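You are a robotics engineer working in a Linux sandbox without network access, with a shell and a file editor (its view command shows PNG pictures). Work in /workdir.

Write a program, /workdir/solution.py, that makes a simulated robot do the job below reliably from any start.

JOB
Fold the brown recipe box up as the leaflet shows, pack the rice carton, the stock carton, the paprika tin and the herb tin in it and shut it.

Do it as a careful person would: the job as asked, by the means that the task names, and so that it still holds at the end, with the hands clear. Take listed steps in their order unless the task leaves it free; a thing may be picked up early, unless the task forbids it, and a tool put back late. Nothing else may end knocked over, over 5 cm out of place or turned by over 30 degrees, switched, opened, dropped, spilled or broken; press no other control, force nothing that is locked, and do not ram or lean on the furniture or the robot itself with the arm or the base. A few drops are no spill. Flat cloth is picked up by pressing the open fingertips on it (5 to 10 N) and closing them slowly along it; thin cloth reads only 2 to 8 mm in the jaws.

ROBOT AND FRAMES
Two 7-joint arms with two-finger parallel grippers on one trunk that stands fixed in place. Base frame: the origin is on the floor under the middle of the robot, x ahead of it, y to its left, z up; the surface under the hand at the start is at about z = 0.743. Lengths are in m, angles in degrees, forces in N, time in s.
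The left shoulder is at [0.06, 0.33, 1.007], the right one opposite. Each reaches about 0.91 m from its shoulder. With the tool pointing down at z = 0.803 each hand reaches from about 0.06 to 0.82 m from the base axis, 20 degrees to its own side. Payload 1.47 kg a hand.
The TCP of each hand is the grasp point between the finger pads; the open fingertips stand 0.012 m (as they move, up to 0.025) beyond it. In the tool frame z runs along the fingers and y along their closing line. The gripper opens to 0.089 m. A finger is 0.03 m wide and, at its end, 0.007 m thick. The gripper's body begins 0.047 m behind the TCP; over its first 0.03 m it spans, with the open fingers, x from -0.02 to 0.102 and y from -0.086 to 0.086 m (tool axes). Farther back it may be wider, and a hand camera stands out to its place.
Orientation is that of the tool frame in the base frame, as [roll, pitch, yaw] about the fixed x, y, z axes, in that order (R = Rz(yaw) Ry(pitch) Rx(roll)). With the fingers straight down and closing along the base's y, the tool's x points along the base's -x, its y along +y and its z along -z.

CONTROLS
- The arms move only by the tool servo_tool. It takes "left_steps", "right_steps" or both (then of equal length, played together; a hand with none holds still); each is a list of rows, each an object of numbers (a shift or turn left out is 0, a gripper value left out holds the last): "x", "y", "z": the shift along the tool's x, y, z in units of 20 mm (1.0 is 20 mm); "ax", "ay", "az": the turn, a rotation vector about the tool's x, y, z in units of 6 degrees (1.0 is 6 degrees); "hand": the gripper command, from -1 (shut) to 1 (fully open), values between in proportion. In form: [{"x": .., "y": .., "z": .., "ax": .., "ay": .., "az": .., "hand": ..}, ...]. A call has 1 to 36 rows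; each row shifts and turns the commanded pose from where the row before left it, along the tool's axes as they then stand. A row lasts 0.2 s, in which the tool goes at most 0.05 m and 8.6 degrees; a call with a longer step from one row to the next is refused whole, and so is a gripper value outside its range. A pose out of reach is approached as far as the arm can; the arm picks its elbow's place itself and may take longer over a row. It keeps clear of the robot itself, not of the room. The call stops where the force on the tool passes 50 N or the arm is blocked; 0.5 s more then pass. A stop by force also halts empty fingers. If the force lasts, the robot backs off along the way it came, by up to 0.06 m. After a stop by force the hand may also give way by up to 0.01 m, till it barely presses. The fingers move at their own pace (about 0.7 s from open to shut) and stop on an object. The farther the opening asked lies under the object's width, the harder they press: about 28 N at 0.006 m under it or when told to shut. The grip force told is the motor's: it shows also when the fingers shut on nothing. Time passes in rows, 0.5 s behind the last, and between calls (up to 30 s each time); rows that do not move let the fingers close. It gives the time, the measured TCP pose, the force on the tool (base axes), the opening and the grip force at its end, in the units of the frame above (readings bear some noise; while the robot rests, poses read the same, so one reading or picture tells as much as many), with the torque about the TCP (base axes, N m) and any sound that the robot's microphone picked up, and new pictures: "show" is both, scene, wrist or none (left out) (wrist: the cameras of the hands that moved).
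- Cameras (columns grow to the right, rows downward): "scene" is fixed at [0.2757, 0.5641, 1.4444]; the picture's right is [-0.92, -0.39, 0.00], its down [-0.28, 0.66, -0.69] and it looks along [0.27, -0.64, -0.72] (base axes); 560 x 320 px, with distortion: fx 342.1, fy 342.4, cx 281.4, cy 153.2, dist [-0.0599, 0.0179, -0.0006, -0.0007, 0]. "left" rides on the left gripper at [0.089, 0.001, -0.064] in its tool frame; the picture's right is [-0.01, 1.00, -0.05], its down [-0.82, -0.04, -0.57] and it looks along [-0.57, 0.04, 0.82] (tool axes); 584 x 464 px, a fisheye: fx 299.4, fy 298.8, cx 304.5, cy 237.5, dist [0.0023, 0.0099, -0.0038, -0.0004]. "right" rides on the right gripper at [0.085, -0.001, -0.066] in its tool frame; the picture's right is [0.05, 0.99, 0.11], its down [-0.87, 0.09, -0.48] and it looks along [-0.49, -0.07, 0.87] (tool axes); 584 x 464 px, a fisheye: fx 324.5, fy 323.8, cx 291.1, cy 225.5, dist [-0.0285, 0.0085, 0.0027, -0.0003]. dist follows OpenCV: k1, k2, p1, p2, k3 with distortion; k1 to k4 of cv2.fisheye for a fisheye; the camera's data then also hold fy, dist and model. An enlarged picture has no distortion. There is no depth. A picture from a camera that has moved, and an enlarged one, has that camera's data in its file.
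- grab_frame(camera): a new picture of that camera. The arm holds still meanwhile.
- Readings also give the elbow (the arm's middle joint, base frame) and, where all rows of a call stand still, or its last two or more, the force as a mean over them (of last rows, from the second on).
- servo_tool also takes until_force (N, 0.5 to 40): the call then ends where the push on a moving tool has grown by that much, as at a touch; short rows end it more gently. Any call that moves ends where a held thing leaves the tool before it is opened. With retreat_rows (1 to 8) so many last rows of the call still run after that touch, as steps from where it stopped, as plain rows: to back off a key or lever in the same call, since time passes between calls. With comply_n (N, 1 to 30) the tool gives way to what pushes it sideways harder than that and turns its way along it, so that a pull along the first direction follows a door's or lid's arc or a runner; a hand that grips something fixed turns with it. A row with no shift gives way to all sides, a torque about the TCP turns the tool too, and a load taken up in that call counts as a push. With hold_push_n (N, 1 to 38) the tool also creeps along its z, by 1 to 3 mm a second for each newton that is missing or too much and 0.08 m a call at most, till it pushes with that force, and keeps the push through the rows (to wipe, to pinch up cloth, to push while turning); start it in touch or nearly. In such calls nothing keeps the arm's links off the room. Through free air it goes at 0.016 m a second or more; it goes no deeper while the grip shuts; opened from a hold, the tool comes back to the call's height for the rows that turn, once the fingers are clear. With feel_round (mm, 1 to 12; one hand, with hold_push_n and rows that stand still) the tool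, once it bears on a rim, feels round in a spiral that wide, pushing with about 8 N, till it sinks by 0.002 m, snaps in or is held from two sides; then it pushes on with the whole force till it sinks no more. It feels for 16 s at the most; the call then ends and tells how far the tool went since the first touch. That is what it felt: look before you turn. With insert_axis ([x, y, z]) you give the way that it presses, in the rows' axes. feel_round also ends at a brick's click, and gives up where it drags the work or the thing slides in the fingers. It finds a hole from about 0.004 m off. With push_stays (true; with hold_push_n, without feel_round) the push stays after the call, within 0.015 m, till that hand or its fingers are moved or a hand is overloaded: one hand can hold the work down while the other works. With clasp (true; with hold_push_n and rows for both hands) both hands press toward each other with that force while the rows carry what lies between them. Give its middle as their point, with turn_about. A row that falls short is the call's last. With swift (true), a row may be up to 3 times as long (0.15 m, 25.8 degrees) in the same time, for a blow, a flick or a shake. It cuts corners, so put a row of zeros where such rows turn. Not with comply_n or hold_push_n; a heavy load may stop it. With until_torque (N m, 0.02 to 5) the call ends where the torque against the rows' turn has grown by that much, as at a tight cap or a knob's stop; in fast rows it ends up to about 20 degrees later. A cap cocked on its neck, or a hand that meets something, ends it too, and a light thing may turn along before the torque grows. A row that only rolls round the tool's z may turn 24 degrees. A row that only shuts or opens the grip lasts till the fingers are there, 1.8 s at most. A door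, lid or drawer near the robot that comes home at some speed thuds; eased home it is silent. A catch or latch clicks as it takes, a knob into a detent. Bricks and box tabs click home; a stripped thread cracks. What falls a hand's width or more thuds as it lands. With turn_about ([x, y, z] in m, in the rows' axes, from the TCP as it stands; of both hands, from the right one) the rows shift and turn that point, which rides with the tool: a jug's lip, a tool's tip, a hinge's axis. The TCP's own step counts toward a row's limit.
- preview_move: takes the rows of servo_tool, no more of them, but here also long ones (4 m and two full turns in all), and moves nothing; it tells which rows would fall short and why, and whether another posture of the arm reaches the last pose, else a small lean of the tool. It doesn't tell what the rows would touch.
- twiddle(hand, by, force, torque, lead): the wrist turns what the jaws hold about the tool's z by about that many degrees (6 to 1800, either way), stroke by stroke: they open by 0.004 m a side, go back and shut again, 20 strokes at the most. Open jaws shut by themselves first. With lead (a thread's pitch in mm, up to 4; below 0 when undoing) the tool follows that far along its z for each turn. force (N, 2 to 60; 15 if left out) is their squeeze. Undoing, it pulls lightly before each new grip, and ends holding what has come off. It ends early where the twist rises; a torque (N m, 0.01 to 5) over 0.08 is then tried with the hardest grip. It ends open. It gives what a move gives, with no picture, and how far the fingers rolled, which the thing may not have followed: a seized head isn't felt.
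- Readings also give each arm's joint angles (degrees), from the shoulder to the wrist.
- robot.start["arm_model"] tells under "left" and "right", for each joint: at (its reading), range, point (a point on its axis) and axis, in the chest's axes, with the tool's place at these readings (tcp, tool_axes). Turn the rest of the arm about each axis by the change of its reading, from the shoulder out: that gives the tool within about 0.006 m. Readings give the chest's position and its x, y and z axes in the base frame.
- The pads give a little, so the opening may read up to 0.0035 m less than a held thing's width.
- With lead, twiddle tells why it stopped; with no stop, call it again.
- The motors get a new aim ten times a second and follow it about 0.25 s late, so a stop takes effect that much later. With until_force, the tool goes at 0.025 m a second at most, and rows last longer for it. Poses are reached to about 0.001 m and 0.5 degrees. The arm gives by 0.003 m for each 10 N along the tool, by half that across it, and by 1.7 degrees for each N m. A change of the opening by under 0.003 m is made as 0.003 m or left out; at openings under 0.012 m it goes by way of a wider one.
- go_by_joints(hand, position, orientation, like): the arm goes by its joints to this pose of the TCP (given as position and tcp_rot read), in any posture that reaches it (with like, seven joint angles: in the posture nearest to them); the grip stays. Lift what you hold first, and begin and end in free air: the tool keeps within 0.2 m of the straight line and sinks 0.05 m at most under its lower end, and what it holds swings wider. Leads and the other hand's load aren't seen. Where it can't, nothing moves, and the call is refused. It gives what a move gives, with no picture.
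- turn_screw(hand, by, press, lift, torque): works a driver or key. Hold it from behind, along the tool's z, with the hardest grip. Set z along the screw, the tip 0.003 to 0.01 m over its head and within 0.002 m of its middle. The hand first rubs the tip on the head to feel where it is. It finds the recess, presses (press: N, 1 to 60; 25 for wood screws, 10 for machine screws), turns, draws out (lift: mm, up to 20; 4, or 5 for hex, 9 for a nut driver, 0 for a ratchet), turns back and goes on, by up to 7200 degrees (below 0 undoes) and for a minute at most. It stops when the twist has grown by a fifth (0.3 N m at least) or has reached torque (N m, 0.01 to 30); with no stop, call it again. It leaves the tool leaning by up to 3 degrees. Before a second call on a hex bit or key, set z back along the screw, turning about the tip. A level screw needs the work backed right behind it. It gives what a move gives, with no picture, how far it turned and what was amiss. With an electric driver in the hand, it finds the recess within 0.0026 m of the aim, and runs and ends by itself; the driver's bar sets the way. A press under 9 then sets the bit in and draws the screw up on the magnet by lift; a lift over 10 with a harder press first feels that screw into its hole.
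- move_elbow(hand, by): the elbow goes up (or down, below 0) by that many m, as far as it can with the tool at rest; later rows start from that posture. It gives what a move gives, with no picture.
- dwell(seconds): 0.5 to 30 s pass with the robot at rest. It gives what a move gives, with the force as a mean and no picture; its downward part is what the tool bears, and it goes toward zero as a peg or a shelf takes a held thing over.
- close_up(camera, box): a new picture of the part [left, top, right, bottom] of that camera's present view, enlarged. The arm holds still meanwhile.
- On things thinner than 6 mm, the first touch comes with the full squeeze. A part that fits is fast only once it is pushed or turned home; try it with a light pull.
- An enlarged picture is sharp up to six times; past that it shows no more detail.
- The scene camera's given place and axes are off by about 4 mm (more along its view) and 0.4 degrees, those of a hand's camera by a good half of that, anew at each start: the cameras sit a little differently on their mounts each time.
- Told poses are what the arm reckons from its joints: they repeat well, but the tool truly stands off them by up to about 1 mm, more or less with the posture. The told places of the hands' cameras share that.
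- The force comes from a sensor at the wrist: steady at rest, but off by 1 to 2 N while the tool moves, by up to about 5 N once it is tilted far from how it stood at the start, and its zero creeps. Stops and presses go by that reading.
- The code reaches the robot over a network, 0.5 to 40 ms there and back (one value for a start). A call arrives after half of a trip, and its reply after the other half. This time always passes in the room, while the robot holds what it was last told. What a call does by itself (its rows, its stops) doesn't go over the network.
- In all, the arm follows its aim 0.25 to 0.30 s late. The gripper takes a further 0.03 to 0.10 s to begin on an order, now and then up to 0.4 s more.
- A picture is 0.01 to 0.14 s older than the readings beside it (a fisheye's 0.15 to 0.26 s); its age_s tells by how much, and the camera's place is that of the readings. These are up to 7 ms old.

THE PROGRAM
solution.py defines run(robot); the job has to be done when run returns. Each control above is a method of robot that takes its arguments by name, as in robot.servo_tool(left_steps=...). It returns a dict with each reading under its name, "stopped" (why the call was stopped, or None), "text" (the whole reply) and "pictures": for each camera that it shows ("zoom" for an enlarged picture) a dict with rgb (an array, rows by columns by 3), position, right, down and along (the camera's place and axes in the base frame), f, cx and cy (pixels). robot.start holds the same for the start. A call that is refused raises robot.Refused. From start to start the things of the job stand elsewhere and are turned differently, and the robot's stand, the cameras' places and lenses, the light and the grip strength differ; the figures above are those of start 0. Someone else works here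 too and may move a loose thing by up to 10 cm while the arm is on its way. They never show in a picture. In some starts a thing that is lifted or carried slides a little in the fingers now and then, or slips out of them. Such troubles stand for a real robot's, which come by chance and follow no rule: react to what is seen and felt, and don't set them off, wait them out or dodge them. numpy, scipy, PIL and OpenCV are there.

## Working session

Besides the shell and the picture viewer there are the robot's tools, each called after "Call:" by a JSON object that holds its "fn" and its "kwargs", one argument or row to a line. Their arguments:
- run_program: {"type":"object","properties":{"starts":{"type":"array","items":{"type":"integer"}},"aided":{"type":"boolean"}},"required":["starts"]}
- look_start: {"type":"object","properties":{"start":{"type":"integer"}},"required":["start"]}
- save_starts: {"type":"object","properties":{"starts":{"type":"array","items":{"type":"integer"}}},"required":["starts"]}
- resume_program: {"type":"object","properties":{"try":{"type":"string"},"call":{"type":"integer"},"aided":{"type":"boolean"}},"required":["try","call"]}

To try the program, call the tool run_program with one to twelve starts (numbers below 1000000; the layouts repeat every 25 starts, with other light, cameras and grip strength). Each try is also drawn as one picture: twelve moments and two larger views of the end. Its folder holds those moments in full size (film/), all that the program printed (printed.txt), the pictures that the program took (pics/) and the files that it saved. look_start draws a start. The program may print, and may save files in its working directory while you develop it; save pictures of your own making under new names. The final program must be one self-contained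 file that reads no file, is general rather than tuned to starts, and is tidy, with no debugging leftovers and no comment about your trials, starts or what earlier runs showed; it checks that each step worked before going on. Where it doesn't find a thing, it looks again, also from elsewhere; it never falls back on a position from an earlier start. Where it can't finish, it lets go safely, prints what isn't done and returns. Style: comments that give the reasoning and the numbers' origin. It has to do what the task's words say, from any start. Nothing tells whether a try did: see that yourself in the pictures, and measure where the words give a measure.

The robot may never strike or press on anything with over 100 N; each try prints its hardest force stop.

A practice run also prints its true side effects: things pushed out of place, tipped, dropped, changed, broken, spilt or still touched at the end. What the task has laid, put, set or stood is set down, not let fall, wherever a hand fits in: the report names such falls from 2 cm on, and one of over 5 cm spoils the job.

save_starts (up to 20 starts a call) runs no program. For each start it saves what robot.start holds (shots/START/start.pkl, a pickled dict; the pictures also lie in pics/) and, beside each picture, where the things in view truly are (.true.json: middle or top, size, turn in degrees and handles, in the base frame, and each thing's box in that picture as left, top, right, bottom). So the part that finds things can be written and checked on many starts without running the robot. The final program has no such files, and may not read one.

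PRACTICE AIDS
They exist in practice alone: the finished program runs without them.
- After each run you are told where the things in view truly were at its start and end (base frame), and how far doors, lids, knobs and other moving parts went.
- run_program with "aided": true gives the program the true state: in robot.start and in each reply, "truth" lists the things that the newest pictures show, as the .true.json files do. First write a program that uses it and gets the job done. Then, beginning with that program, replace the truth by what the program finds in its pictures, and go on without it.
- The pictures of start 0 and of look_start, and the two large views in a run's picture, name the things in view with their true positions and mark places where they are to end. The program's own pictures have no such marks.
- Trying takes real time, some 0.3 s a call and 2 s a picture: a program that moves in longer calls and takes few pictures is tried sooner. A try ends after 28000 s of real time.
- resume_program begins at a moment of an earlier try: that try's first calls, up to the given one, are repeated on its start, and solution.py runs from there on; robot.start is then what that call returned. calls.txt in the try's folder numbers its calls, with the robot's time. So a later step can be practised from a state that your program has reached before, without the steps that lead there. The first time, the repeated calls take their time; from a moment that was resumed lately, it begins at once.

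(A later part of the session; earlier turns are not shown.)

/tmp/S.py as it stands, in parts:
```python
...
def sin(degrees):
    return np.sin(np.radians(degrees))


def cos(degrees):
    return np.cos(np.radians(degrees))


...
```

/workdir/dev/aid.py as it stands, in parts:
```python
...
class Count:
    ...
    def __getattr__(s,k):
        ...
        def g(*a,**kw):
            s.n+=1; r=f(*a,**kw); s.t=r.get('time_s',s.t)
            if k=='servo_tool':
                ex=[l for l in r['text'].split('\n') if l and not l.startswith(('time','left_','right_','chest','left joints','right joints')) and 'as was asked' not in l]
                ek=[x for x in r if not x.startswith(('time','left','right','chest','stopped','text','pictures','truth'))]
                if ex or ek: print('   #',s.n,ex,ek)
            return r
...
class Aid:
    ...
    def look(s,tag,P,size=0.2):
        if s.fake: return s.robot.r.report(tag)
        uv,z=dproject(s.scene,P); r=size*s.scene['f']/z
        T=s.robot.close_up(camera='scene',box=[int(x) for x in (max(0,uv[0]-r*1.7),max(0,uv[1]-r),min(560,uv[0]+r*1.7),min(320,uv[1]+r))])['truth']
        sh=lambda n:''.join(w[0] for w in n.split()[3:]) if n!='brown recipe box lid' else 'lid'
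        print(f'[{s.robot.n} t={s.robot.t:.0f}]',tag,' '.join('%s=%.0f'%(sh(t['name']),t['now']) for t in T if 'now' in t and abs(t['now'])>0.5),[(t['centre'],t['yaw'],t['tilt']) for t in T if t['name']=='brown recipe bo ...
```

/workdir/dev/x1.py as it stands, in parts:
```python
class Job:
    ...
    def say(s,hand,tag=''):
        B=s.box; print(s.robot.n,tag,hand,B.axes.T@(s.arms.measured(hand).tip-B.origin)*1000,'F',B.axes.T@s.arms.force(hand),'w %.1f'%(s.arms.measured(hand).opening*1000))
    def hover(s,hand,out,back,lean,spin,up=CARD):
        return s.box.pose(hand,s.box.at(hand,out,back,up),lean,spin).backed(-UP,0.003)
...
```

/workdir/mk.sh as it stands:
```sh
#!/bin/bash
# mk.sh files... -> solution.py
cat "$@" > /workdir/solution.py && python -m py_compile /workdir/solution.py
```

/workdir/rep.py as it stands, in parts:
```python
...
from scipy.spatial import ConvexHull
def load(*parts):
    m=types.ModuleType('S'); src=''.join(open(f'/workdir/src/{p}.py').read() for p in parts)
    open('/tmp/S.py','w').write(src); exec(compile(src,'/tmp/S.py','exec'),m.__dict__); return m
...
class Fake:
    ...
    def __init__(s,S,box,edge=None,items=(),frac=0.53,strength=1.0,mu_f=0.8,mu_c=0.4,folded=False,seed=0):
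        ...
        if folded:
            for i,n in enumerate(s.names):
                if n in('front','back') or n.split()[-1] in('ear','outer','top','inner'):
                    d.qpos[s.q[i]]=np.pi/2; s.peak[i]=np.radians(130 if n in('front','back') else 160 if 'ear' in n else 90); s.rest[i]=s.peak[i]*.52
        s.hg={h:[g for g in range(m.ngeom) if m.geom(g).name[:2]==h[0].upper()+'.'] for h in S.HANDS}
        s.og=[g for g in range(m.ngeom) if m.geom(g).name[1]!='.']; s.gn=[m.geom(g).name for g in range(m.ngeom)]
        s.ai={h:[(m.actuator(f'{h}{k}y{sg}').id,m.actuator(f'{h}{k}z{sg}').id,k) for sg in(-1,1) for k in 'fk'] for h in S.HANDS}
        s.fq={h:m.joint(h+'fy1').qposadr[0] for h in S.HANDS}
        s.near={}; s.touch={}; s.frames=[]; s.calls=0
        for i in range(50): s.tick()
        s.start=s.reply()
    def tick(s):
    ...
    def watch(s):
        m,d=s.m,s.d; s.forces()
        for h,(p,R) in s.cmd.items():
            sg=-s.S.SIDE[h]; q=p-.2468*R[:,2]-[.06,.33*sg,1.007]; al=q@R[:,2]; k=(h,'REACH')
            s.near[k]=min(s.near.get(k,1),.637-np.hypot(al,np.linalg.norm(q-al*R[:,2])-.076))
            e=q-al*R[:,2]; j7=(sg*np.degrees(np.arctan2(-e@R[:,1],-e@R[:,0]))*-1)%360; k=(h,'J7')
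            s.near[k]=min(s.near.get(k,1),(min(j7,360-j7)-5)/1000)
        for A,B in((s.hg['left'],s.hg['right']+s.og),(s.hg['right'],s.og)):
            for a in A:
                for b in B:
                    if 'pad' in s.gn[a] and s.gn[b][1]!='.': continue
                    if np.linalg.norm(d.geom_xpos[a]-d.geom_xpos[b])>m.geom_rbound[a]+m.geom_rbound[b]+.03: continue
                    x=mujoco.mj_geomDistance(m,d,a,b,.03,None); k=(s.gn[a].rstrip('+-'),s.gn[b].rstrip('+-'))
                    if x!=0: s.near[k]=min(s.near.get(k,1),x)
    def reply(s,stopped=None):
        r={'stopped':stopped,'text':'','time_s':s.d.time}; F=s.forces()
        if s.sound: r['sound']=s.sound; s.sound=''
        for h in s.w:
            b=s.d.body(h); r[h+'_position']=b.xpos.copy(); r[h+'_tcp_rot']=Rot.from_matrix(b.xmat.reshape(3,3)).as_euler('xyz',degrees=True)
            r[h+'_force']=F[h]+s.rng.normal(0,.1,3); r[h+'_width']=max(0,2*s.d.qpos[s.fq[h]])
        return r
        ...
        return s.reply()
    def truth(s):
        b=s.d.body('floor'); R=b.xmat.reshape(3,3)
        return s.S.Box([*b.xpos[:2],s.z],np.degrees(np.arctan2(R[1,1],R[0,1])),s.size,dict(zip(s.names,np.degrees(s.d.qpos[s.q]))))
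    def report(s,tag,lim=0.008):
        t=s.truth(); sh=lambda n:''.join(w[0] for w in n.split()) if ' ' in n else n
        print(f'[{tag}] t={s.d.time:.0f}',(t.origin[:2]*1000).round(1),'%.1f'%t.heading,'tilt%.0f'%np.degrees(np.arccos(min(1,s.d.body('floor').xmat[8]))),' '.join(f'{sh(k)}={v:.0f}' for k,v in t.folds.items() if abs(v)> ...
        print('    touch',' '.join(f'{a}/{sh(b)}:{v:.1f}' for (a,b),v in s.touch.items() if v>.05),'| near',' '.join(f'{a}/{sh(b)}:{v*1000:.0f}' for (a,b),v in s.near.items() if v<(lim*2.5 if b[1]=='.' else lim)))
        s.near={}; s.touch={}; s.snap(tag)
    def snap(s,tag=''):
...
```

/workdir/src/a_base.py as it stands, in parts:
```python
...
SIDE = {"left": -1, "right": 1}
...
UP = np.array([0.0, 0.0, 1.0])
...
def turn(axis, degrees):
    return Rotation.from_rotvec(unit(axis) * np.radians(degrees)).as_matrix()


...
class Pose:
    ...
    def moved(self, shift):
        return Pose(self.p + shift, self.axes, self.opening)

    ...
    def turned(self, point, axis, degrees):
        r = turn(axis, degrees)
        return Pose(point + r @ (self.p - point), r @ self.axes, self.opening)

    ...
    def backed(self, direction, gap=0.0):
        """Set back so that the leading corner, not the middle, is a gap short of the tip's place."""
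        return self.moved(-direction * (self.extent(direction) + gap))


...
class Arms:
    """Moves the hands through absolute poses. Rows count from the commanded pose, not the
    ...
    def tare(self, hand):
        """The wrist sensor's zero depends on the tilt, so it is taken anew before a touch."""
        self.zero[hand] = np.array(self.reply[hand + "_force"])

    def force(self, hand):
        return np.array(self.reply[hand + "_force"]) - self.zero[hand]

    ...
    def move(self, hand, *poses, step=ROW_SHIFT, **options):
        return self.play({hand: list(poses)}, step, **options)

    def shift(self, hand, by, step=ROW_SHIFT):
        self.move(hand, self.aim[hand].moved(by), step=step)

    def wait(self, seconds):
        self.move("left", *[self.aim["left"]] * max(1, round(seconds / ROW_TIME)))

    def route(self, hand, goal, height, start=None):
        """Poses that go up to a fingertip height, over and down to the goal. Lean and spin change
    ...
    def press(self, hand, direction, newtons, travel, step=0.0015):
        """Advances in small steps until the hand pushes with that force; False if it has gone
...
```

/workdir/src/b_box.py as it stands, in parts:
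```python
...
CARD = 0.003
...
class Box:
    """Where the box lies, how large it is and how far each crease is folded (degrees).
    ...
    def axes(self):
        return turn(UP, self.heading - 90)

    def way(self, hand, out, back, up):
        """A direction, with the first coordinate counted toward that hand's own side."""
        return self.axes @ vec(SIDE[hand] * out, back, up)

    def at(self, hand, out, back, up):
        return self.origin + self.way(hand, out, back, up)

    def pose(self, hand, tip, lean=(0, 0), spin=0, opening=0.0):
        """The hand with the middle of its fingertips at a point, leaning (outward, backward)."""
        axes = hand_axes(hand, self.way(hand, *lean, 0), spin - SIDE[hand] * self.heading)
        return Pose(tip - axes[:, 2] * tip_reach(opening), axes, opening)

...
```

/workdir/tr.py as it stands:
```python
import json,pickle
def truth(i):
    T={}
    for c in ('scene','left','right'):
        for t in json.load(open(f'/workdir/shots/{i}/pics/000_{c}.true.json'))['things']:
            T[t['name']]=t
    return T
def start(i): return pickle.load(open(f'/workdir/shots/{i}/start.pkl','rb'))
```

Call:
{"fn": "resume_program", "kwargs": {
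  "try": "018_start24",
  "call": 68,
  "aided": true
}}

```text
start 24: the program crashed; ended at 109 s after 12 calls; force stops 0; side effects: none; picture: runs/020_start24/film.png
truly, at the start (base frame, m): brown recipe box middle [0.54, -0.01, 0.74], turned -92.0 degrees; rice carton middle [0.478, 0.331, 0.754], turned -102.0 degrees; brown recipe box inside top [0.544, -0.01, 0.742], turned -92.0 degrees; stock carton middle [0.523, -0.268, 0.751], turned -84.0 degrees; paprika tin middle [0.677, 0.293, 0.753], turned -62.0 degrees; herb tin middle [0.773, -0.233, 0.753], turned -84.0 degrees; brown recipe box right front ear middle [0.437, -0.138, 0.74], turned to -0.0 degrees (shut 90.0, open 0.0); brown recipe box right outer wall middle [0.536, -0.146, 0.74], turned to 0.0 degrees (shut 90.0, open 0.0); brown recipe box right wall top middle [0.534, -0.181, 0.74], turned to 0.0 degrees (shut 90.0, open 0.0); brown recipe box front wall middle [0.44, -0.006, 0.74], turned to 0.0 degrees (shut 90.0, open 0.0); brown recipe box right inner wall middle [0.533, -0.215, 0.74], turned to 0.0 degrees (shut 90.0, open 0.0); brown recipe box right back ear middle [0.634, -0.144, 0.74], turned to 0.0 degrees (shut 90.0, open 0.0); brown recipe box left front ear middle [0.445, 0.125, 0.74], turned to -0.0 degrees (shut 90.0, open 0.0); brown recipe box back wall middle [0.64, -0.013, 0.74], turned to -0.0 degrees (shut 90.0, open 0.0); brown recipe box left inner wall middle [0.546, 0.196, 0.74], turned to 0.0 degrees (shut 90.0, open 0.0); brown recipe box left wall top middle [0.545, 0.161, 0.74], turned to 0.0 degrees (shut 90.0, open 0.0)
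truly, at the end (base frame, m): brown recipe box middle [0.496, -0.001, 0.74], turned -93.0 degrees; rice carton middle [0.478, 0.331, 0.754], turned -102.0 degrees; brown recipe box inside top [0.5, -0.001, 0.742], turned -93.0 degrees; stock carton middle [0.522, -0.269, 0.751], turned -83.0 degrees; paprika tin middle [0.677, 0.293, 0.753], turned -62.0 degrees; herb tin middle [0.773, -0.233, 0.753], turned -84.0 degrees; brown recipe box right outer wall middle [0.488, -0.136, 0.74], turned to 0.1 degrees (shut 90.0, open 0.0); brown recipe box right wall top middle [0.486, -0.171, 0.74], turned to 0.1 degrees (shut 90.0, open 0.0); brown recipe box right inner wall middle [0.484, -0.206, 0.74], turned to 0.0 degrees (shut 90.0, open 0.0); brown recipe box right back ear middle [0.565, -0.136, 0.769], turned to -0.1 degrees (shut 90.0, open 0.0); brown recipe box right front ear middle [0.411, -0.127, 0.769], turned to 1.2 degrees (shut 90.0, open 0.0); brown recipe box left front ear middle [0.426, 0.135, 0.769], turned to 0.0 degrees (shut 90.0, open 0.0); brown recipe box right lid wing middle [0.593, -0.123, 0.867], turned to 0.0 degrees (shut 90.0, open 0.0); brown recipe box left wall top middle [0.506, 0.17, 0.74], turned to 0.1 degrees (shut 90.0, open 0.0); brown recipe box left outer wall middle [0.504, 0.135, 0.74], turned to 0.1 degrees (shut 90.0, open 0.0); brown recipe box left inner wall middle [0.508, 0.205, 0.74], turned to -0.0 degrees (shut 90.0, open 0.0)
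truly, parts that move: brown recipe box right front ear turns from 90 (shut) to 0 (open) degrees: -0 at the start, -0 to 1.2 on the way, 1.2 at the end; brown recipe box right outer wall turns from 90 (shut) to 0 (open) degrees: 0 at the start, 0 to 0.1 on the way, 0.1 at the end; brown recipe box right wall top turns from 90 (shut) to 0 (open) degrees: 0 at the start, 0 to 0.1 on the way, 0.1 at the end; brown recipe box front wall turns from 90 (shut) to 0 (open) degrees: 0 at the start, 0 to 71.6 on the way, 71.5 at the end; brown recipe box right inner wall turns from 90 (shut) to 0 (open) degrees: 0 at the start, 0 to 0 on the way, 0 at the end; brown recipe box right back ear turns from 90 (shut) to 0 (open) degrees: 0 at the start, -0.1 to 0 on the way, -0.1 at the end; brown recipe box left front ear turns from 90 (shut) to 0 (open) degrees: -0 at the start, -0 to -0 on the way, 0 at the end; brown recipe box back wall turns from 90 (shut) to 0 (open) degrees: -0 at the start, -0 to 74 on the way, 73.8 at the end
0.25 0.1 -0.035 (0, -33) 0 left hand would fall short: row 21, 22, 23, 24, 25, 26 (row 21: joint 7 at its end (1 is at the shoulder); short by 0.005 m and 7.0 degrees; no clear posture reaches the 
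0.25 0.25 -0.035 (0, -33) 0 left hand would fall short: row 8, 12, 13, 14, 15, 16, 17, 18, 19, 20, 21, 22, 23, 24, 25, 26 (row 8: the arm would meet the robot's body; short by 0.005 m and 7.0 degree
0.25 0.33 -0.035 (0, -33) 0 left hand would fall short: row 7, 11, 12, 13, 14, 15, 16, 17, 18, 19, 20, 21, 22, 23, 24, 25, 26 (row 7: the arm would meet the robot's body; short by 0.003 m and 3.0 de
0.31 0.15 -0.035 (0, -33) 0 left hand would fall short: row 17, 18, 19, 20, 21, 22, 23, 24, 25, 26 (row 17: the arm would meet the robot's body; short by 0.001 m and 4.0 degrees; no clear posture re
0.37 0.33 -0.035 (0, -33) 0 left hand would fall short: row 8, 12, 13, 14, 15, 16, 17, 18, 19, 20, 21, 22, 23, 24, 25, 26 (row 8: the arm would meet the robot's body; short by 0.003 m and 4.0 degree
0.25 0.25 -0.035 (0, -33) 45 left hand would fall short: row 7, 11, 12, 13, 14, 15, 16, 17, 18, 19, 20 (row 7: the arm would meet the robot's body; short by 0.003 m and 4.0 degrees; no clear posture 
   # 12 ['left hand out of reach, approached as far as the arm can: row 18 (row 18: joint 7 at its end (1 is at the shoulder); short by 0.005 m and 6.0 degrees)'] []
Traceback (most recent call last):
  File "solution.py", line 470, in run
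    B=J.box=J.aid.box(); J.slide(vec(0.404+B.width/2-0.025-0.008,0,B.origin[2]),0.0)
                         ~~~~~~~^^^^^^^^^^^^^^^^^^^^^^^^^^^^^^^^^^^^^^^^^^^^^^^^^^^^
  File "solution.py", line 350, in slide
    s.go({h:s.hover(h,B.length/2+B.height/2,0,(10,0),0) for h in HANDS},0.1)
    ~~~~^^^^^^^^^^^^^^^^^^^^^^^^^^^^^^^^^^^^^^^^^^^^^^^^^^^^^^^^^^^^^^^^^^^^
  File "solution.py", line 346, in go
    s.arms.play({h:s.arms.route(h,g,s.box.origin[2]+height) for h,g in goals.items()})
    ~~~~~~~~~~~^^^^^^^^^^^^^^^^^^^^^^^^^^^^^^^^^^^^^^^^^^^^^^^^^^^^^^^^^^^^^^^^^^^^^^^
  File "solution.py", line 175, in play
    raise Trouble(stopped or f"the {short[0]} hand fell short of its aim")
<run_path>.Trouble: the left hand fell short of its aim
```

```bash
cd /workdir && python - <<'E'
s=open('dev/aid.py').read()
s=s.replace("            if k=='servo_tool':\n","""            if 'left_joint angles' in r:
                import pickle
                with open('log.pkl','ab') as o: pickle.dump((s.n,k,kw,{x:v for x,v in r.items() if x!='pictures'}),o)
            if k=='servo_tool':
""")
s=s.replace("if ex or ek: print('   #',s.n,ex,ek)","if ex or ek: print('   #',s.n,ex,ek,r.get('left_joint angles'),r.get('right_joint angles'))")
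open('dev/aid.py','w').write(s)
E
cat > dev/k1.py <<'E'
def run(robot):
    robot=Count(robot); A=Arms(robot); b=Box((0,0,.7385+0.07),0,(.2,.13,.06))
    def st(h): return ' '.join('%4.0f'%a for a in A.reply[h+'_joint angles'])+' elbow '+str(np.round(np.array(A.reply[h+'_elbow'])*100))
    A.wait(0.2); print(st('left'))
    A.move('right',*A.route('right',b.pose('right',b.at('right',.35,.45,.1),(0,0),90),.9))
    for x,y,lean,spin in ((.5,.13,(10,0),0),(.5,.13,(0,0),90),(.5,.13,(0,0),180),(.5,.13,(0,0),270),(.5,.13,(0,0),0),(.7,.1,(72,0),90),(.45,.1,(72,0),90),(.65,.16,(72,0),90),(.45,.16,(72,0),90),(.33,.045,(0,-40),180),(.38,.2,(0,-40),180),(.5,.13,(0,0),90),(.5,.13,(0,0),90),(.22,.045,(0,-40),180),(.22,.17,(0,-40),180),(.5,.13,(0,0),90),(.3,.2,(0,-33),180),(.3,.3,(0,-33),180),(.5,.13,(0,0),90),(.4,.2,(48,0),55),(.55,.06,(48,-20),55),(.5,.13,(0,0),90)):
        try: A.move('left',*A.route('left',b.pose('left',b.at('left',y,x,0),lean,spin),.8))
        except Trouble: pass
        print(x,y,lean,spin,'|',st('left'))
E
./mk.sh src/a_base.py src/b_box.py dev/aid.py dev/k1.py
```

```text
(no output)
```

Call:
{"fn": "run_program", "kwargs": {
  "starts": [24],
  "aided": true
}}

```text
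start 24: the program ran to its end; ended at 65 s after 25 calls; force stops 0; side effects: none; picture: runs/021_start24/film.png
truly, at the start (base frame, m): brown recipe box middle [0.54, -0.01, 0.74], turned -92.0 degrees; rice carton middle [0.478, 0.331, 0.754], turned -102.0 degrees; brown recipe box inside top [0.544, -0.01, 0.742], turned -92.0 degrees; stock carton middle [0.523, -0.268, 0.751], turned -84.0 degrees; paprika tin middle [0.677, 0.293, 0.753], turned -62.0 degrees; herb tin middle [0.773, -0.233, 0.753], turned -84.0 degrees; brown recipe box right front ear middle [0.437, -0.138, 0.74], turned to -0.0 degrees (shut 90.0, open 0.0); brown recipe box right outer wall middle [0.536, -0.146, 0.74], turned to 0.0 degrees (shut 90.0, open 0.0); brown recipe box right wall top middle [0.534, -0.181, 0.74], turned to 0.0 degrees (shut 90.0, open 0.0); brown recipe box front wall middle [0.44, -0.006, 0.74], turned to 0.0 degrees (shut 90.0, open 0.0); brown recipe box right inner wall middle [0.533, -0.215, 0.74], turned to 0.0 degrees (shut 90.0, open 0.0); brown recipe box right back ear middle [0.634, -0.144, 0.74], turned to 0.0 degrees (shut 90.0, open 0.0); brown recipe box left front ear middle [0.445, 0.125, 0.74], turned to -0.0 degrees (shut 90.0, open 0.0); brown recipe box back wall middle [0.64, -0.013, 0.74], turned to -0.0 degrees (shut 90.0, open 0.0); brown recipe box left inner wall middle [0.546, 0.196, 0.74], turned to 0.0 degrees (shut 90.0, open 0.0); brown recipe box left wall top middle [0.545, 0.161, 0.74], turned to 0.0 degrees (shut 90.0, open 0.0)
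truly, at the end (base frame, m): brown recipe box middle [0.54, -0.01, 0.74], turned -92.0 degrees; rice carton middle [0.478, 0.331, 0.754], turned -102.0 degrees; brown recipe box inside top [0.544, -0.01, 0.742], turned -92.0 degrees; stock carton middle [0.523, -0.268, 0.751], turned -84.0 degrees; paprika tin middle [0.677, 0.293, 0.753], turned -62.0 degrees; herb tin middle [0.773, -0.233, 0.753], turned -84.0 degrees; brown recipe box left front ear middle [0.445, 0.125, 0.74], turned to -0.0 degrees (shut 90.0, open 0.0); brown recipe box left inner wall middle [0.546, 0.196, 0.74], turned to 0.0 degrees (shut 90.0, open 0.0); brown recipe box left wall top middle [0.545, 0.161, 0.74], turned to 0.0 degrees (shut 90.0, open 0.0); brown recipe box left outer wall middle [0.544, 0.126, 0.74], turned to 0.0 degrees (shut 90.0, open 0.0); brown recipe box front wall middle [0.44, -0.006, 0.74], turned to 0.0 degrees (shut 90.0, open 0.0); brown recipe box right inner wall middle [0.533, -0.215, 0.74], turned to 0.0 degrees (shut 90.0, open 0.0); brown recipe box right wall top middle [0.534, -0.181, 0.74], turned to 0.0 degrees (shut 90.0, open 0.0); brown recipe box left back ear middle [0.643, 0.119, 0.74], turned to 0.0 degrees (shut 90.0, open 0.0); brown recipe box right front ear middle [0.437, -0.138, 0.74], turned to -0.0 degrees (shut 90.0, open 0.0); brown recipe box right outer wall middle [0.536, -0.146, 0.74], turned to 0.0 degrees (shut 90.0, open 0.0)
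truly, parts that move: brown recipe box right front ear turns from 90 (shut) to 0 (open) degrees: -0 at the start, -0 to -0 on the way, -0 at the end; brown recipe box right outer wall turns from 90 (shut) to 0 (open) degrees: 0 at the start, 0 to 0 on the way, 0 at the end; brown recipe box right wall top turns from 90 (shut) to 0 (open) degrees: 0 at the start, 0 to 0 on the way, 0 at the end; brown recipe box front wall turns from 90 (shut) to 0 (open) degrees: 0 at the start, 0 to 0 on the way, 0 at the end; brown recipe box right inner wall turns from 90 (shut) to 0 (open) degrees: 0 at the start, 0 to 0 on the way, 0 at the end; brown recipe box right back ear turns from 90 (shut) to 0 (open) degrees: 0 at the start, 0 to 0 on the way, 0 at the end; brown recipe box left front ear turns from 90 (shut) to 0 (open) degrees: -0 at the start, -0 to -0 on the way, -0 at the end; brown recipe box back wall turns from 90 (shut) to 0 (open) degrees: -0 at the start, -0 to -0 on the way, -0 at the end
 -40  -35 elbow [ -1.  20. 126.]
0.22 0.17 (0, -40) 180 |  -34   -4  147  170  121  -42  -11 elbow [  2.  27. 130.]
   # 19 ['left hand out of reach, approached as far as the arm can: row 14 (row 14: joint 6, 7 at its end (1 is at the shoulder); short by 0.011 m and 4.0 degrees)'] [] [-22.0, 85.1, 96.9, 106.2, 92.5, -94.9, -175.7] [22.5, -13.9, -24.3, 136.2, -6.6, 56.9, -87.7]
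0.5 0.13 (0, 0) 90 |  -22   85   97  106   92  -95 -176 elbow [ 35.  39. 104.]
   # 20 ["left hand out of reach, approached as far as the arm can: row 10 (row 10: the arm would meet the robot's body; short by 0.006 m and 3.0 degrees)"] [] [-36.9, 51.4, 97.9, 159.5, 89.0, -71.1, -73.2] [22.5, -13.9, -24.3, 136.2, -6.6, 56.9, -87.7]
0.3 0.2 (0, -33) 180 |  -37   51   98  160   89  -71  -73 elbow [ 27.  42. 120.]
   # 21 ["left hand out of reach, approached as far as the arm can: row 4 (row 4: the arm would meet the robot's body; short by 0.022 m and 4.0 degrees)"] [] [-107.9, 20.2, 166.4, 175.5, 102.4, -30.6, -59.5] [22.5, -13.8, -24.3, 136.1, -6.6, 56.9, -87.7]
0.3 0.3 (0, -33) 180 | -108   20  166  176  102  -31  -60 elbow [  5.  38. 130.]
   # 22 ['left hand out of reach, approached as far as the arm can: row 6 (row 6: joint 7 at its end (1 is at the shoulder); short by 0.007 m and 3.0 degrees)'] [] [-100.1, -4.5, 130.6, 137.5, 165.0, -24.3, -176.5] [22.5, -13.9, -24.3, 136.2, -6.6, 56.9, -87.7]
0.5 0.13 (0, 0) 90 | -100   -4  131  138  165  -24 -176 elbow [ 11.  28. 130.]
   # 23 ['left hand out of reach, approached as far as the arm can: row 2 (row 2: joint 7 at its end (1 is at the shoulder); short by 0.002 m and 5.0 degrees)'] [] [-114.5, -3.5, 145.2, 137.4, 163.5, -24.7, -176.5] [22.5, -13.9, -24.3, 136.2, -6.6, 56.9, -87.7]
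0.4 0.2 (48, 0) 55 | -114   -4  145  137  164  -25 -176 elbow [ 11.  29. 130.]
   # 24 ['left hand out of reach, approached as far as the arm can: row 2 (row 2: joint 7 at its end (1 is at the shoulder); short by 0.013 m and 6.0 degrees)'] [] [-120.6, -3.6, 151.5, 137.1, 162.7, -24.6, -176.5] [22.5, -13.9, -24.3, 136.2, -6.6, 56.9, -87.7]
0.55 0.06 (48, -20) 55 | -121   -4  152  137  163  -25 -176 elbow [ 11.  29. 130.]
   # 25 ['left hand out of reach, approached as far as the arm can: row 2 (row 2: joint 3, 7 at its end (1 is at the shoulder); short by 0.01 m and 4.0 degrees)'] [] [-135.7, -5.6, 168.0, 134.6, 160.6, -26.2, -176.5] [22.5, -13.9, -24.3, 136.2, -6.6, 56.9, -87.7]
0.5 0.13 (0, 0) 90 | -136   -6  168  135  161  -26 -176 elbow [ 12.  28. 129.]
```

```bash
cd /workdir && head -16 runs/021_start24/printed.txt | cut -c1-250; python - <<'E'
import tr,numpy as np
for i in range(25):
    b=tr.truth(i)['brown recipe box']; s=tr.start(i); print(i,b['centre'][:2],round(b['yaw']+90),np.round(s['left_joint angles']).astype(int),np.round(s['right_joint angles']).astype(int))
E
```

```text
  60  -30  -33  123  -16   83 -148 elbow [  3.  44. 128.]
0.5 0.13 (10, 0) 0 |   41   12  -20  128   22   39 -175 elbow [ 16.  27. 128.]
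0.5 0.13 (0, 0) 90 |   57   16  -33  124   13   43  -75 elbow [ 15.  24. 128.]
0.5 0.13 (0, 0) 180 |   69   19  -46  124   20   45   10 elbow [ 14.  22. 127.]
0.5 0.13 (0, 0) 270 |   85   29  -64  122   34   49   90 elbow [ 12.  17. 125.]
0.5 0.13 (0, 0) 0 |   45   14  -21  124    8   42 -161 elbow [ 16.  26. 128.]
0.7 0.1 (72, 0) 90 |    2   59   -5   73   79   81 -131 elbow [ 34.  33. 111.]
0.45 0.1 (72, 0) 90 |    4   24   -5  135   83   75 -158 elbow [ 23.  32. 125.]
0.65 0.16 (72, 0) 90 |   -2   51   -7   88   76   85 -139 elbow [ 32.  35. 115.]
0.45 0.16 (72, 0) 90 |   -1   25  -10  134   76   80 -159 elbow [ 23.  34. 125.]
0.33 0.045 (0, -40) 180 |  -42  -40  109  133  176  -21 -102 elbow [ -5.  16. 122.]
0.38 0.2 (0, -40) 180 |  -33  -34   89  159  146   -1  -84 elbow [ -5.  20. 125.]
   # 15 ['left hand out of reach, approached as far as the arm can: row 9 (row 9: joint 3, 7 at its end (1 is at the shoulder); short by 0.007 m and 4.0 degrees)'] [] [-141.9, -13.8, 176.2, 124.0, 157.5, -28.2, -175.0] [22.5, -13.9, -24.3, 136.2, -6.
0.5 0.13 (0, 0) 90 | -142  -14  176  124  158  -28 -175 elbow [ 16.  26. 128.]
   # 16 ['left hand out of reach, approached as far as the arm can: row 2 (row 2: joint 3, 7 at its end (1 is at the shoulder); short by 0.009 m and 6.0 degrees)'] [] [-141.9, -14.3, 176.4, 123.3, 157.5, -28.8, -175.6] [22.5, -13.9, -24.3, 136.2, -6.
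0.5 0.13 (0, 0) 90 | -142  -14  176  123  158  -29 -176 elbow [ 16.  26. 128.]
0 [0.5, -0.021] -28 [  47  -10  -19  116   -3   73 -150] [  65  -27  -38  125  -16   78 -146]
1 [0.49, 0.045] 13 [  76  -19  -49  120  -15   73 -148] [  28   -5    2  119    0   66 -151]
2 [0.507, -0.148] 9 [  36   -8    4  107    0   82 -140] [  84  -56  -50  117  -41  103 -141]
3 [0.489, 0.027] 36 [  40  -14  -14  121   -4   74 -153] [  58  -11  -28  113   -5   77 -148]
4 [0.508, 0.13] -9 [-86 -24  62 120  22  74 147] [  28    2    7  103    0   74 -144]
5 [0.492, 0.041] 19 [  83  -45  -61  128  -39   81 -142] [  66  -17  -37  119  -10   74 -147]
6 [0.555, -0.023] -26 [  -3    5   18  110   -2   66 -164] [  89  -37  -57  116  -30   86 -140]
7 [0.527, 0.099] -28 [  96  -48  -72  110  -44   89 -147] [  29   -1    4  105    0   76 -147]
8 [0.587, -0.031] 32 [  48  -12  -20  116   -4   75 -150] [ -48   28   75  102  -28   73 -146]
9 [0.55, -0.055] -10 [  30   -5    0  109    0   77 -150] [  71  -42  -52  126  -32   84 -149]
10 [0.531, 0.068] 4 [  72  -27  -41  118  -18   83 -144] [  66  -19  -37  119  -11   76 -146]
11 [0.524, 0.016] -3 [  72  -27  -42  123  -18   78 -143] [  66  -18  -36  118  -11   76 -147]
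12 [0.565, 0.113] 269 [  78  -24  -56  126  -21   70 -148] [  66  -20  -37  120  -12   77 -146]
13 [0.5, 0.071] 5 [  90  -46  -52  126  -34   86 -130] [  41  -10   -1  111    0   80 -140]
14 [0.514, -0.025] 23 [  50  -14  -22  113   -5   80 -150] [  65  -27  -37  124  -16   78 -146]
15 [0.523, -0.069] -23 [  47  -10  -19  121   -3   69 -150] [ -74   31   94  113  -33   72 -148]
16 [0.437, 0.144] 6 [-62 -38  48 129  28  80 154] [  19    2    8  105    0   73 -152]
17 [0.533, -0.005] -2 [  72  -25  -46  115  -18   84 -148] [  66  -17  -35  113  -10   81 -147]
18 [0.549, 0.079] 4 [  73  -34  -55  122  -28   80 -152] [  26   -4    3  120    0   64 -150]
19 [0.537, -0.017] -8 [  70  -13  -53  122  -11   66 -158] [  86  -41  -52  118  -31   90 -138]
20 [0.544, 0.076] -26 [  67  -34  -42  120  -22   87 -148] [  10    4   18  111   -2   64 -152]
21 [0.581, -0.066] 133 [  49  -12  -22  125   -5   67 -151] [  66  -17  -36  118  -10   76 -147]
22 [0.467, 0.114] 12 [-95 -16  78 106  16  77 159] [  66  -13  -35  116   -8   75 -147]
23 [0.48, 0.095] -48 [  73  -24  -42  119  -16   80 -144] [  34   -6   -6  122   -1   64 -151]
24 [0.54, -0.01] -2 [  60  -30  -33  123  -16   83 -148] [  46   -8  -17  118   -3   70 -150]
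```

```bash
cd /workdir && cat > kin.py <<'E'
import numpy as np,pickle,tr
from scipy.spatial.transform import Rotation as Rot
MODEL=tr.start(24)['arm_model']
def rv(a,t):
    K=np.array([[0,-a[2],a[1]],[a[2],0,-a[0]],[-a[1],a[0],0]]); return np.eye(3)+np.sin(t)*K+(1-np.cos(t))*K@K
class Arm:
    def __init__(s,h,q=None):
        m=MODEL[h]; s.q0=np.radians(m['at']); s.P=np.array(m['point'])+[0,0,1.007]; s.A=np.array(m['axis']); s.A/=np.linalg.norm(s.A,axis=1)[:,None]
        s.t=np.array(m['tcp'])+[0,0,1.007]; s.R=Rot.from_matrix(np.array(m['tool_axes']).T).as_matrix(); s.lim=np.radians(m['range']); s.q=s.q0.copy() if q is None else np.radians(q)
    def fk(s,q):
        R=np.eye(3); t=np.zeros(3); P=[];A=[]
        for p,a,d in zip(s.P,s.A,q-s.q0):
            P.append(R@p+t); A.append(R@a); r=rv(a,d); t=t+R@(p-r@p); R=R@r
        return R@s.t+t,R@s.R,np.array(P),np.array(A)
    def go(s,p,R,w=np.ones(7),n=4):
        p0,R0,_,_=s.fk(s.q); d=Rot.from_matrix(R@R0.T).as_rotvec()
        for k in list(range(1,n+1))+[n]:
            pt=p0+(p-p0)*k/n; Rt=Rot.from_rotvec(d*k/n).as_matrix()@R0
            x,X,P,A=s.fk(s.q); J=np.vstack([np.cross(A,x-P).T,A.T*.2]); e=np.r_[pt-x,Rot.from_matrix(Rt@X.T).as_rotvec()*.2]
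            s.q=s.q+w*(J.T@np.linalg.solve((J*w)@J.T+1e-6*np.eye(6),e))
        return s.q
def log(run):
    L=[]
    with open(f'/workdir/runs/{run}/log.pkl','rb') as f:
        try:
            while 1: L.append(pickle.load(f))
        except EOFError: return L
if __name__=='__main__':
    np.set_printoptions(precision=0,suppress=True,linewidth=200)
    L=log('021_start24')
    for (n0,_,_,r0),(n,k,kw,r) in list(zip(L,L[1:]))[1:13]:
        a=Arm('left',r0['left_joint angles']); p,R,_,_=a.fk(a.q)
        for w in kw['left_steps']:
            p=p+R@[w['x'],w['y'],w['z']]*.02; R=R@Rot.from_rotvec(np.radians([w['ax'],w['ay'],w['az']])*6).as_matrix(); a.go(p,R)
        print(n,np.array(r['left_joint angles']),np.degrees(a.q)-r['left_joint angles'])
E
ls runs/021_start24; python kin.py
```

```text
calls.txt
film
film.png
log.pkl
pics
printed.txt
solution.py
3 [  41.   12.  -20.  128.   22.   39. -175.] [ 24.   4. -24.  -1.  10.   3.  -7.]
4 [ 57.  16. -33. 124.  13.  43. -75.] [ 1.  0. -1. -0.  0.  0.  0.]
5 [ 69.  19. -46. 124.  20.  45.  10.] [ 1.  1. -1. -0.  1.  0. -1.]
6 [ 85.  29. -64. 122.  34.  49.  90.] [-2. -1.  2.  0. -2. -1.  1.]
7 [  43.   14.  -19.  124.    7.   42. -153.] [ 3.  0. -3. -0.  1.  0. -1.]
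8 [  45.   14.  -21.  124.    8.   42. -161.] [-3. -0.  3.  0. -1. -0.  1.]
9 [   2.   59.   -5.   73.   79.   81. -131.] [ 0. -0. -1.  1.  1.  0. -1.]
10 [   4.   24.   -5.  135.   83.   75. -158.] [ 0. -0. -0. -0. -0.  0.  0.]
11 [  -2.   51.   -7.   88.   76.   85. -139.] [-0. -0.  0.  0. -0. -0. -0.]
12 [  -1.   25.  -10.  134.   76.   80. -159.] [-0.  0.  0. -0. -0.  0.  0.]
13 [ -42.  -40.  109.  133.  176.  -21. -102.] [  5. -26. -24.   9.  71. -14. -74.]
14 [-33. -34.  89. 159. 146.  -1. -84.] [ -2.   3.  -5.  -2.  17.  -1. -23.]
```

```bash
cd /workdir && python - <<'E'
s=open('rep.py').read()
i=s.index("            e=q-al*R[:,2]; j7="); j=s.index("        for A,B in((s.hg")
s=s[:i]+"""            a=s.arm[h]; q0=a.q.copy(); a.go(p,R,n=2); mg=np.degrees(np.minimum(a.q-a.lim[:,0],a.lim[:,1]-a.q))
            for i in range(7): k=(h,f'J.{i+1}'); s.near[k]=min(s.near.get(k,1),mg[i]/1000)
            k=(h,'J.rate'); s.near[k]=min(s.near.get(k,1),(45-np.degrees(abs(a.q-q0).max()))/1000)
            P=a.fk(a.q)[2]; k=(h,'J.base'); s.near[k]=min(s.near.get(k,1),min(np.hypot(*(x[:2]-P[0][:2])) for x in (P[5],P[6],p-.15*R[:,2]))-.12)
"""+s[j:]
s=s.replace("        s.near={}; s.touch={}; s.frames=[]; s.calls=0","        s.near={}; s.touch={}; s.frames=[]; s.calls=0; import kin; s.arm={h:kin.Arm(h) for h in S.HANDS}\n        for h in S.HANDS: s.arm[h].go(*s.cmd[h],n=10)")
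s=s.replace("            r[h+'_force']=","            r[h+'_joint angles']=np.degrees(s.arm[h].q); r[h+'_force']=")
s=s.replace("        s.near={}; s.touch={}; s.snap(tag)","        if JOINTS: print('    q',*[np.degrees(s.arm[h].q).round().astype(int) for h in s.w])\n        s.near={}; s.touch={}; s.snap(tag)")
s=s.replace("def load(*parts):","import os; JOINTS=os.environ.get('Q')\ndef load(*parts):")
s=s.replace("    def truth(s):","""    def go_by_joints(s,hand,position,orientation,like):
        a=s.arm[hand]; q0=a.q.copy(); a.q=np.radians(like); R=Rot.from_euler('xyz',orientation,degrees=True).as_matrix(); q1=a.go(np.array(position),R,n=10).copy(); i=list(s.w).index(hand)
        for t in np.linspace(0,1,150):
            p,X,_,_=a.fk(q0+t*(q1-q0)); s.d.mocap_pos[i]=p; s.d.mocap_quat[i]=Rot.from_matrix(X).as_quat(scalar_first=True); s.tick()
        s.cmd[hand]=np.array(position),R
        for k in range(25): s.tick()
        return s.reply()
    def truth(s):""")
open('rep.py','w').write(s)
s=open('dev/aid.py').read()
s=s.replace("if 'left_joint angles' in r:","if 'left_joint angles' in r and type(s.r).__name__!='Fake':")
open('dev/aid.py','w').write(s)
E
cat > dev/k2.py <<'E'
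def run(robot):
    robot=Count(robot); J=Job(robot); A=J.arms; B=J.box; L,W,H=B.size
    J.go({'right':J.hover('right',0.0,0,(20,0),90)},0.1); A.press('right',-UP,30,0.02,0.008)
    hand='left'; o=B.way(hand,1,0,0); edge=B.at(hand,L/2+2*H+0.0057,0,0.0015); hinge=B.at(hand,L/2,0,CARD/2); axis=-SIDE[hand]*B.axes[:,1]
    J.go({hand:J.hover(hand,0.2,0,(0,0),180)},0.05); A.press(hand,-UP,4,0.01,0.003)
    for i in range(4): A.shift(hand,o*0.003); print('mu',B.axes.T@A.force(hand))
    for N,follow,lean in ((3,0,7),(5,1,7),(6,0,4)):
        J.go({hand:B.pose(hand,edge-UP*0.0015+o*(0.006-0.03),(lean,0),180,0.06).backed(-UP,0.003)},0.08)
        A.press(hand,-UP,2.0,0.008); A.shift(hand,UP*0.0011); A.tare(hand); A.press(hand,-o,N,0.02,0.002); J.say(hand,'edge')
        c=edge; a0=0; d=o
        for a in (2,4,7,10,14,19,25,32,40):
            r=turn(axis,a-a0); c2=hinge+r@(c-hinge); miss=N-A.force(hand)@d; d=r@d
            A.move(hand,A.aim[hand].turned(c,axis,(a-a0)*follow).moved(c2-c-d*np.clip(miss/2200,-.001,.001))); c,a0=c2,a
            print(N,a,B.axes.T@A.force(hand))
            if A.force(hand)@d<0.8: break
        J.aid.look('pry',edge,0.07)
        if a==40: break
E
./mk.sh src/a_base.py src/b_box.py dev/aid.py dev/x1.py dev/k2.py
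```

```text
(no output)
```

Call:
{"fn": "run_program", "kwargs": {
  "starts": [24],
  "aided": true
}}

```text
start 24: the program ran to its end; ended at 73 s after 81 calls; force stops 0; side effects: gift box is still touched; picture: runs/022_start24/film.png
truly, at the start (base frame, m): brown recipe box middle [0.54, -0.01, 0.74], turned -92.0 degrees; rice carton middle [0.478, 0.331, 0.754], turned -102.0 degrees; brown recipe box inside top [0.544, -0.01, 0.742], turned -92.0 degrees; stock carton middle [0.523, -0.268, 0.751], turned -84.0 degrees; paprika tin middle [0.677, 0.293, 0.753], turned -62.0 degrees; herb tin middle [0.773, -0.233, 0.753], turned -84.0 degrees; brown recipe box right front ear middle [0.437, -0.138, 0.74], turned to -0.0 degrees (shut 90.0, open 0.0); brown recipe box right outer wall middle [0.536, -0.146, 0.74], turned to 0.0 degrees (shut 90.0, open 0.0); brown recipe box right wall top middle [0.534, -0.181, 0.74], turned to 0.0 degrees (shut 90.0, open 0.0); brown recipe box front wall middle [0.44, -0.006, 0.74], turned to 0.0 degrees (shut 90.0, open 0.0); brown recipe box right inner wall middle [0.533, -0.215, 0.74], turned to 0.0 degrees (shut 90.0, open 0.0); brown recipe box right back ear middle [0.634, -0.144, 0.74], turned to 0.0 degrees (shut 90.0, open 0.0); brown recipe box left front ear middle [0.445, 0.125, 0.74], turned to -0.0 degrees (shut 90.0, open 0.0); brown recipe box back wall middle [0.64, -0.013, 0.74], turned to -0.0 degrees (shut 90.0, open 0.0); brown recipe box left inner wall middle [0.546, 0.196, 0.74], turned to 0.0 degrees (shut 90.0, open 0.0); brown recipe box left wall top middle [0.545, 0.161, 0.74], turned to 0.0 degrees (shut 90.0, open 0.0)
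truly, at the end (base frame, m): brown recipe box middle [0.543, -0.008, 0.74], turned -92.0 degrees; rice carton middle [0.478, 0.331, 0.754], turned -102.0 degrees; brown recipe box inside top [0.547, -0.008, 0.742], turned -92.0 degrees; stock carton middle [0.523, -0.268, 0.751], turned -84.0 degrees; paprika tin middle [0.677, 0.293, 0.753], turned -62.0 degrees; herb tin middle [0.773, -0.233, 0.753], turned -84.0 degrees; brown recipe box left wall top middle [0.548, 0.163, 0.743], turned to 0.1 degrees (shut 90.0, open 0.0); brown recipe box back wall middle [0.643, -0.011, 0.74], turned to 0.0 degrees (shut 90.0, open 0.0); brown recipe box front wall middle [0.443, -0.005, 0.74], turned to 0.0 degrees (shut 90.0, open 0.0); brown recipe box left inner wall middle [0.549, 0.198, 0.744], turned to -0.9 degrees (shut 90.0, open 0.0); brown recipe box left outer wall middle [0.547, 0.128, 0.741], turned to 2.1 degrees (shut 90.0, open 0.0); brown recipe box right outer wall middle [0.539, -0.144, 0.74], turned to 0.0 degrees (shut 90.0, open 0.0); brown recipe box left front ear middle [0.448, 0.127, 0.74], turned to 0.0 degrees (shut 90.0, open 0.0); brown recipe box left back ear middle [0.646, 0.121, 0.74], turned to 0.0 degrees (shut 90.0, open 0.0); brown recipe box right back ear middle [0.638, -0.142, 0.74], turned to 0.0 degrees (shut 90.0, open 0.0); brown recipe box right front ear middle [0.44, -0.136, 0.74], turned to 0.0 degrees (shut 90.0, open 0.0)
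truly, parts that move: brown recipe box right front ear turns from 90 (shut) to 0 (open) degrees: -0 at the start, -0 to -0 on the way, 0 at the end; brown recipe box right outer wall turns from 90 (shut) to 0 (open) degrees: 0 at the start, 0 to 0 on the way, 0 at the end; brown recipe box right wall top turns from 90 (shut) to 0 (open) degrees: 0 at the start, 0 to 0 on the way, -0 at the end; brown recipe box front wall turns from 90 (shut) to 0 (open) degrees: 0 at the start, 0 to 0 on the way, 0 at the end; brown recipe box right inner wall turns from 90 (shut) to 0 (open) degrees: 0 at the start, 0 to 0 on the way, 0 at the end; brown recipe box right back ear turns from 90 (shut) to 0 (open) degrees: 0 at the start, 0 to 0 on the way, 0 at the end; brown recipe box left front ear turns from 90 (shut) to 0 (open) degrees: -0 at the start, -0 to -0 on the way, 0 at the end; brown recipe box back wall turns from 90 (shut) to 0 (open) degrees: -0 at the start, -0 to -0 on the way, 0 at the end
mu [ 1.6 -0.1  2.7]
mu [ 1.6 -0.2  3.1]
mu [2.  0.1 3.1]
mu [1.5 0.2 3.1]
28 edge left [-207.1   -0.8    4.6] F [-2.4 -0.3 -0.1] w 60.8
3 2 [-3.6 -0.2 -2. ]
3 4 [-3.   0.4 -2.2]
3 7 [-2.9 -0.2 -2.2]
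3 10 [-3.1 -0.3 -2.1]
3 14 [-3.1 -0.4 -2. ]
3 19 [-2.4 -0.4 -2.2]
3 25 [-0.5 -0.6 -2.2]
[36 t=36] pry low=1 [([0.543, -0.008, 0.74], -92.0, 0)]
50 edge left [-206.9   -0.4    5. ] F [-4.2  0.6 -0.7] w 60.8
5 2 [-4.5  0.4 -0.5]
5 4 [-5.  -0.2 -0.3]
5 7 [-4.  -0.8 -0.1]
5 10 [-4.5  1.1 -0.3]
5 14 [-4.5  0.4 -0.1]
5 19 [-3.5  0.1 -0.2]
5 25 [-0.4  0.1 -0.4]
[58 t=53] pry  [([0.543, -0.008, 0.74], -92.0, 0)]
71 edge left [-206.6   -0.7    3.1] F [-4.8  0.5 -0.2] w 61.2
6 2 [-5.8  0.1 -0.2]
6 4 [-5.7  0.3  0. ]
6 7 [-5.5 -0.2  0.2]
6 10 [-5.5 -1.   0.6]
6 14 [-4.6  0.6  0.7]
6 19 [-4.5 -0.1  0.7]
6 25 [-3.8 -0.5  0.6]
6 32 [-4.2  0.2  1.2]
6 40 [ 0.1 -0.2  0. ]
[81 t=73] pry liw=-1 low=2 [([0.543, -0.008, 0.74], -92.0, 0)]
```

```bash
cd /workdir && cat runs/014_start24/printed.txt | cut -c1-120; cat runs/013_start24/printed.txt | cut -c1-100 | tail -32
```

```text
4 hold right [46.9 28.1  3.5] F [-3.  -1.5 18.4]
100 fw 103.8 F [-0.6 -2.3 -0.1] Fn 2.17 56.5
100 fw 103.6 F [-1.3 -1.8  0.2] Fn 1.82 64.1
100 fw 103.6 F [-1.1 -1.7  0.1] Fn 1.67 71.7
100 fw 103.5 F [-1.  -1.5  0.3] Fn 1.52 79.3
100 fw 103.4 F [-1.  -1.5  0.4] Fn 1.54 86.9
55 fw 64.9 F [-1.3  0.4  0.7] Fn -0.65 88.7
128 fw 130.5 F [-0.9 -3.3  1.7] Fn 3.61 91.3
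55 fw 68.3 F [-1.1  0.2  0.8] Fn -0.48 94.0
128 fw 129.4 F [-1.2 -4.2  0.5] Fn 3.58 96.6
128 fw 129.5 F [-1.9 -3.4  0.8] Fn 3.12 104.2
128 fw 129.5 F [-1.8 -3.1  0.8] Fn 2.88 111.8
128 fw 129.5 F [-1.7 -2.9  0.6] Fn 2.58 119.4
55 fw 76.3 F [-1.1  0.1  0.6] Fn -0.24 122.0
150 fw 143.7 F [-2.8 -9.1 10.8] Fn 14.08 125.0
60 fw 79.6 F [-1.2  0.2  0.8] Fn -0.34 128.0
165 fw 151.2 F [ -3.5 -10.7  20.4] Fn 23.05 131.4
60 fw 83.7 F [-1.   0.2  0.7] Fn -0.29 134.9
172 fw 160.0 F [-2.2 -7.2 14.7] Fn 16.28 138.6
140 fw 131.8 F [-1.7 -1.1  1.3] Fn 1.65 140.2
110 fw 99.7 F [-1.3 -0.3  0.6] Fn 0.41 141.6
60 fw 87.8 F [-1.2  0.2  0.6] Fn -0.22 143.6
49  fw=88 lfe=-34 rfe=-34 [([0.514, 0.0, 0.74], -98.0, 0)]
8   [([0.506, 0.009, 0.74], -94.0, 0)]
-5 fw 5.0 F [-0.8 -0.9 -0.8] Fn 0.87
0 fw 8.6 F [-1.7 -1.7 -1.2] Fn 1.44
5 fw 11.0 F [-2.2 -1.8 -2.5] Fn 2.79
10 fw 13.8 F [-2.6 -2.3 -3. ] Fn 3.46
15 fw 15.7 F [-2.6 -2.1 -3.5] Fn 3.93
20 fw 19.9 F [-2.4 -2.3 -3.5] Fn 4.07
30 fw 27.7 F [-2.1 -1.8 -3.4] Fn 3.87
45 fw 39.5 F [-2.3 -3.  -3.4] Fn 4.51
40 fw 38.5 F [-2.  -0.7 -2.7] Fn 2.57
35 fw 34.8 F [-1.1 -0.5 -1.8] Fn 1.75
30 fw 31.0 F [-1.9 -1.2 -0.8] Fn 1.32
20 fw 23.0 F [-1.1 -0.8  0.1] Fn 0.21
45 fw 41.0 F [-1.7 -2.9 -2.7] Fn 3.96
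60 fw 55.3 F [-2.2 -4.2 -1.4] Fn 4.22
75 fw 70.7 F [-2.6 -4.5  0.6] Fn 4.04
90 fw 86.3 F [-1.6 -4.   1.3] Fn 3.93
85 fw 82.0 F [-1.4 -2.6  0.1] Fn 2.57
80 fw 77.3 F [-1.9 -2.2  0.1] Fn 2.16
70 fw 67.2 F [-2.2 -1.6  0. ] Fn 1.44
60 fw 56.9 F [-1.  -0.5  0.7] Fn 0.01
45 fw 43.6 F [-1.2  0.1  0.8] Fn -0.66
90 fw 86.7 F [-1.8 -3.7  2.3] Fn 3.60
110 fw 107.2 F [-1.4 -2.5  4.5] Fn 3.72
130 fw 127.7 F [ 0.  -2.1  3.6] Fn 3.86
120 fw 118.2 F [-1.8 -1.4  2.9] Fn 2.63
110 fw 107.0 F [-1.2 -1.8  1.1] Fn 2.03
100 fw 97.0 F [-1.9 -1.1  0.6] Fn 1.20
80 fw 77.4 F [-1.1 -0.3  0.4] Fn 0.18
60 fw 64.9 F [-0.9  0.3  0.7] Fn -0.60
71  fw=65 [([0.508, 0.01, 0.74], -95.0, 0)]
73  fw=65 [([0.508, 0.011, 0.74], -95.0, 0)]
```

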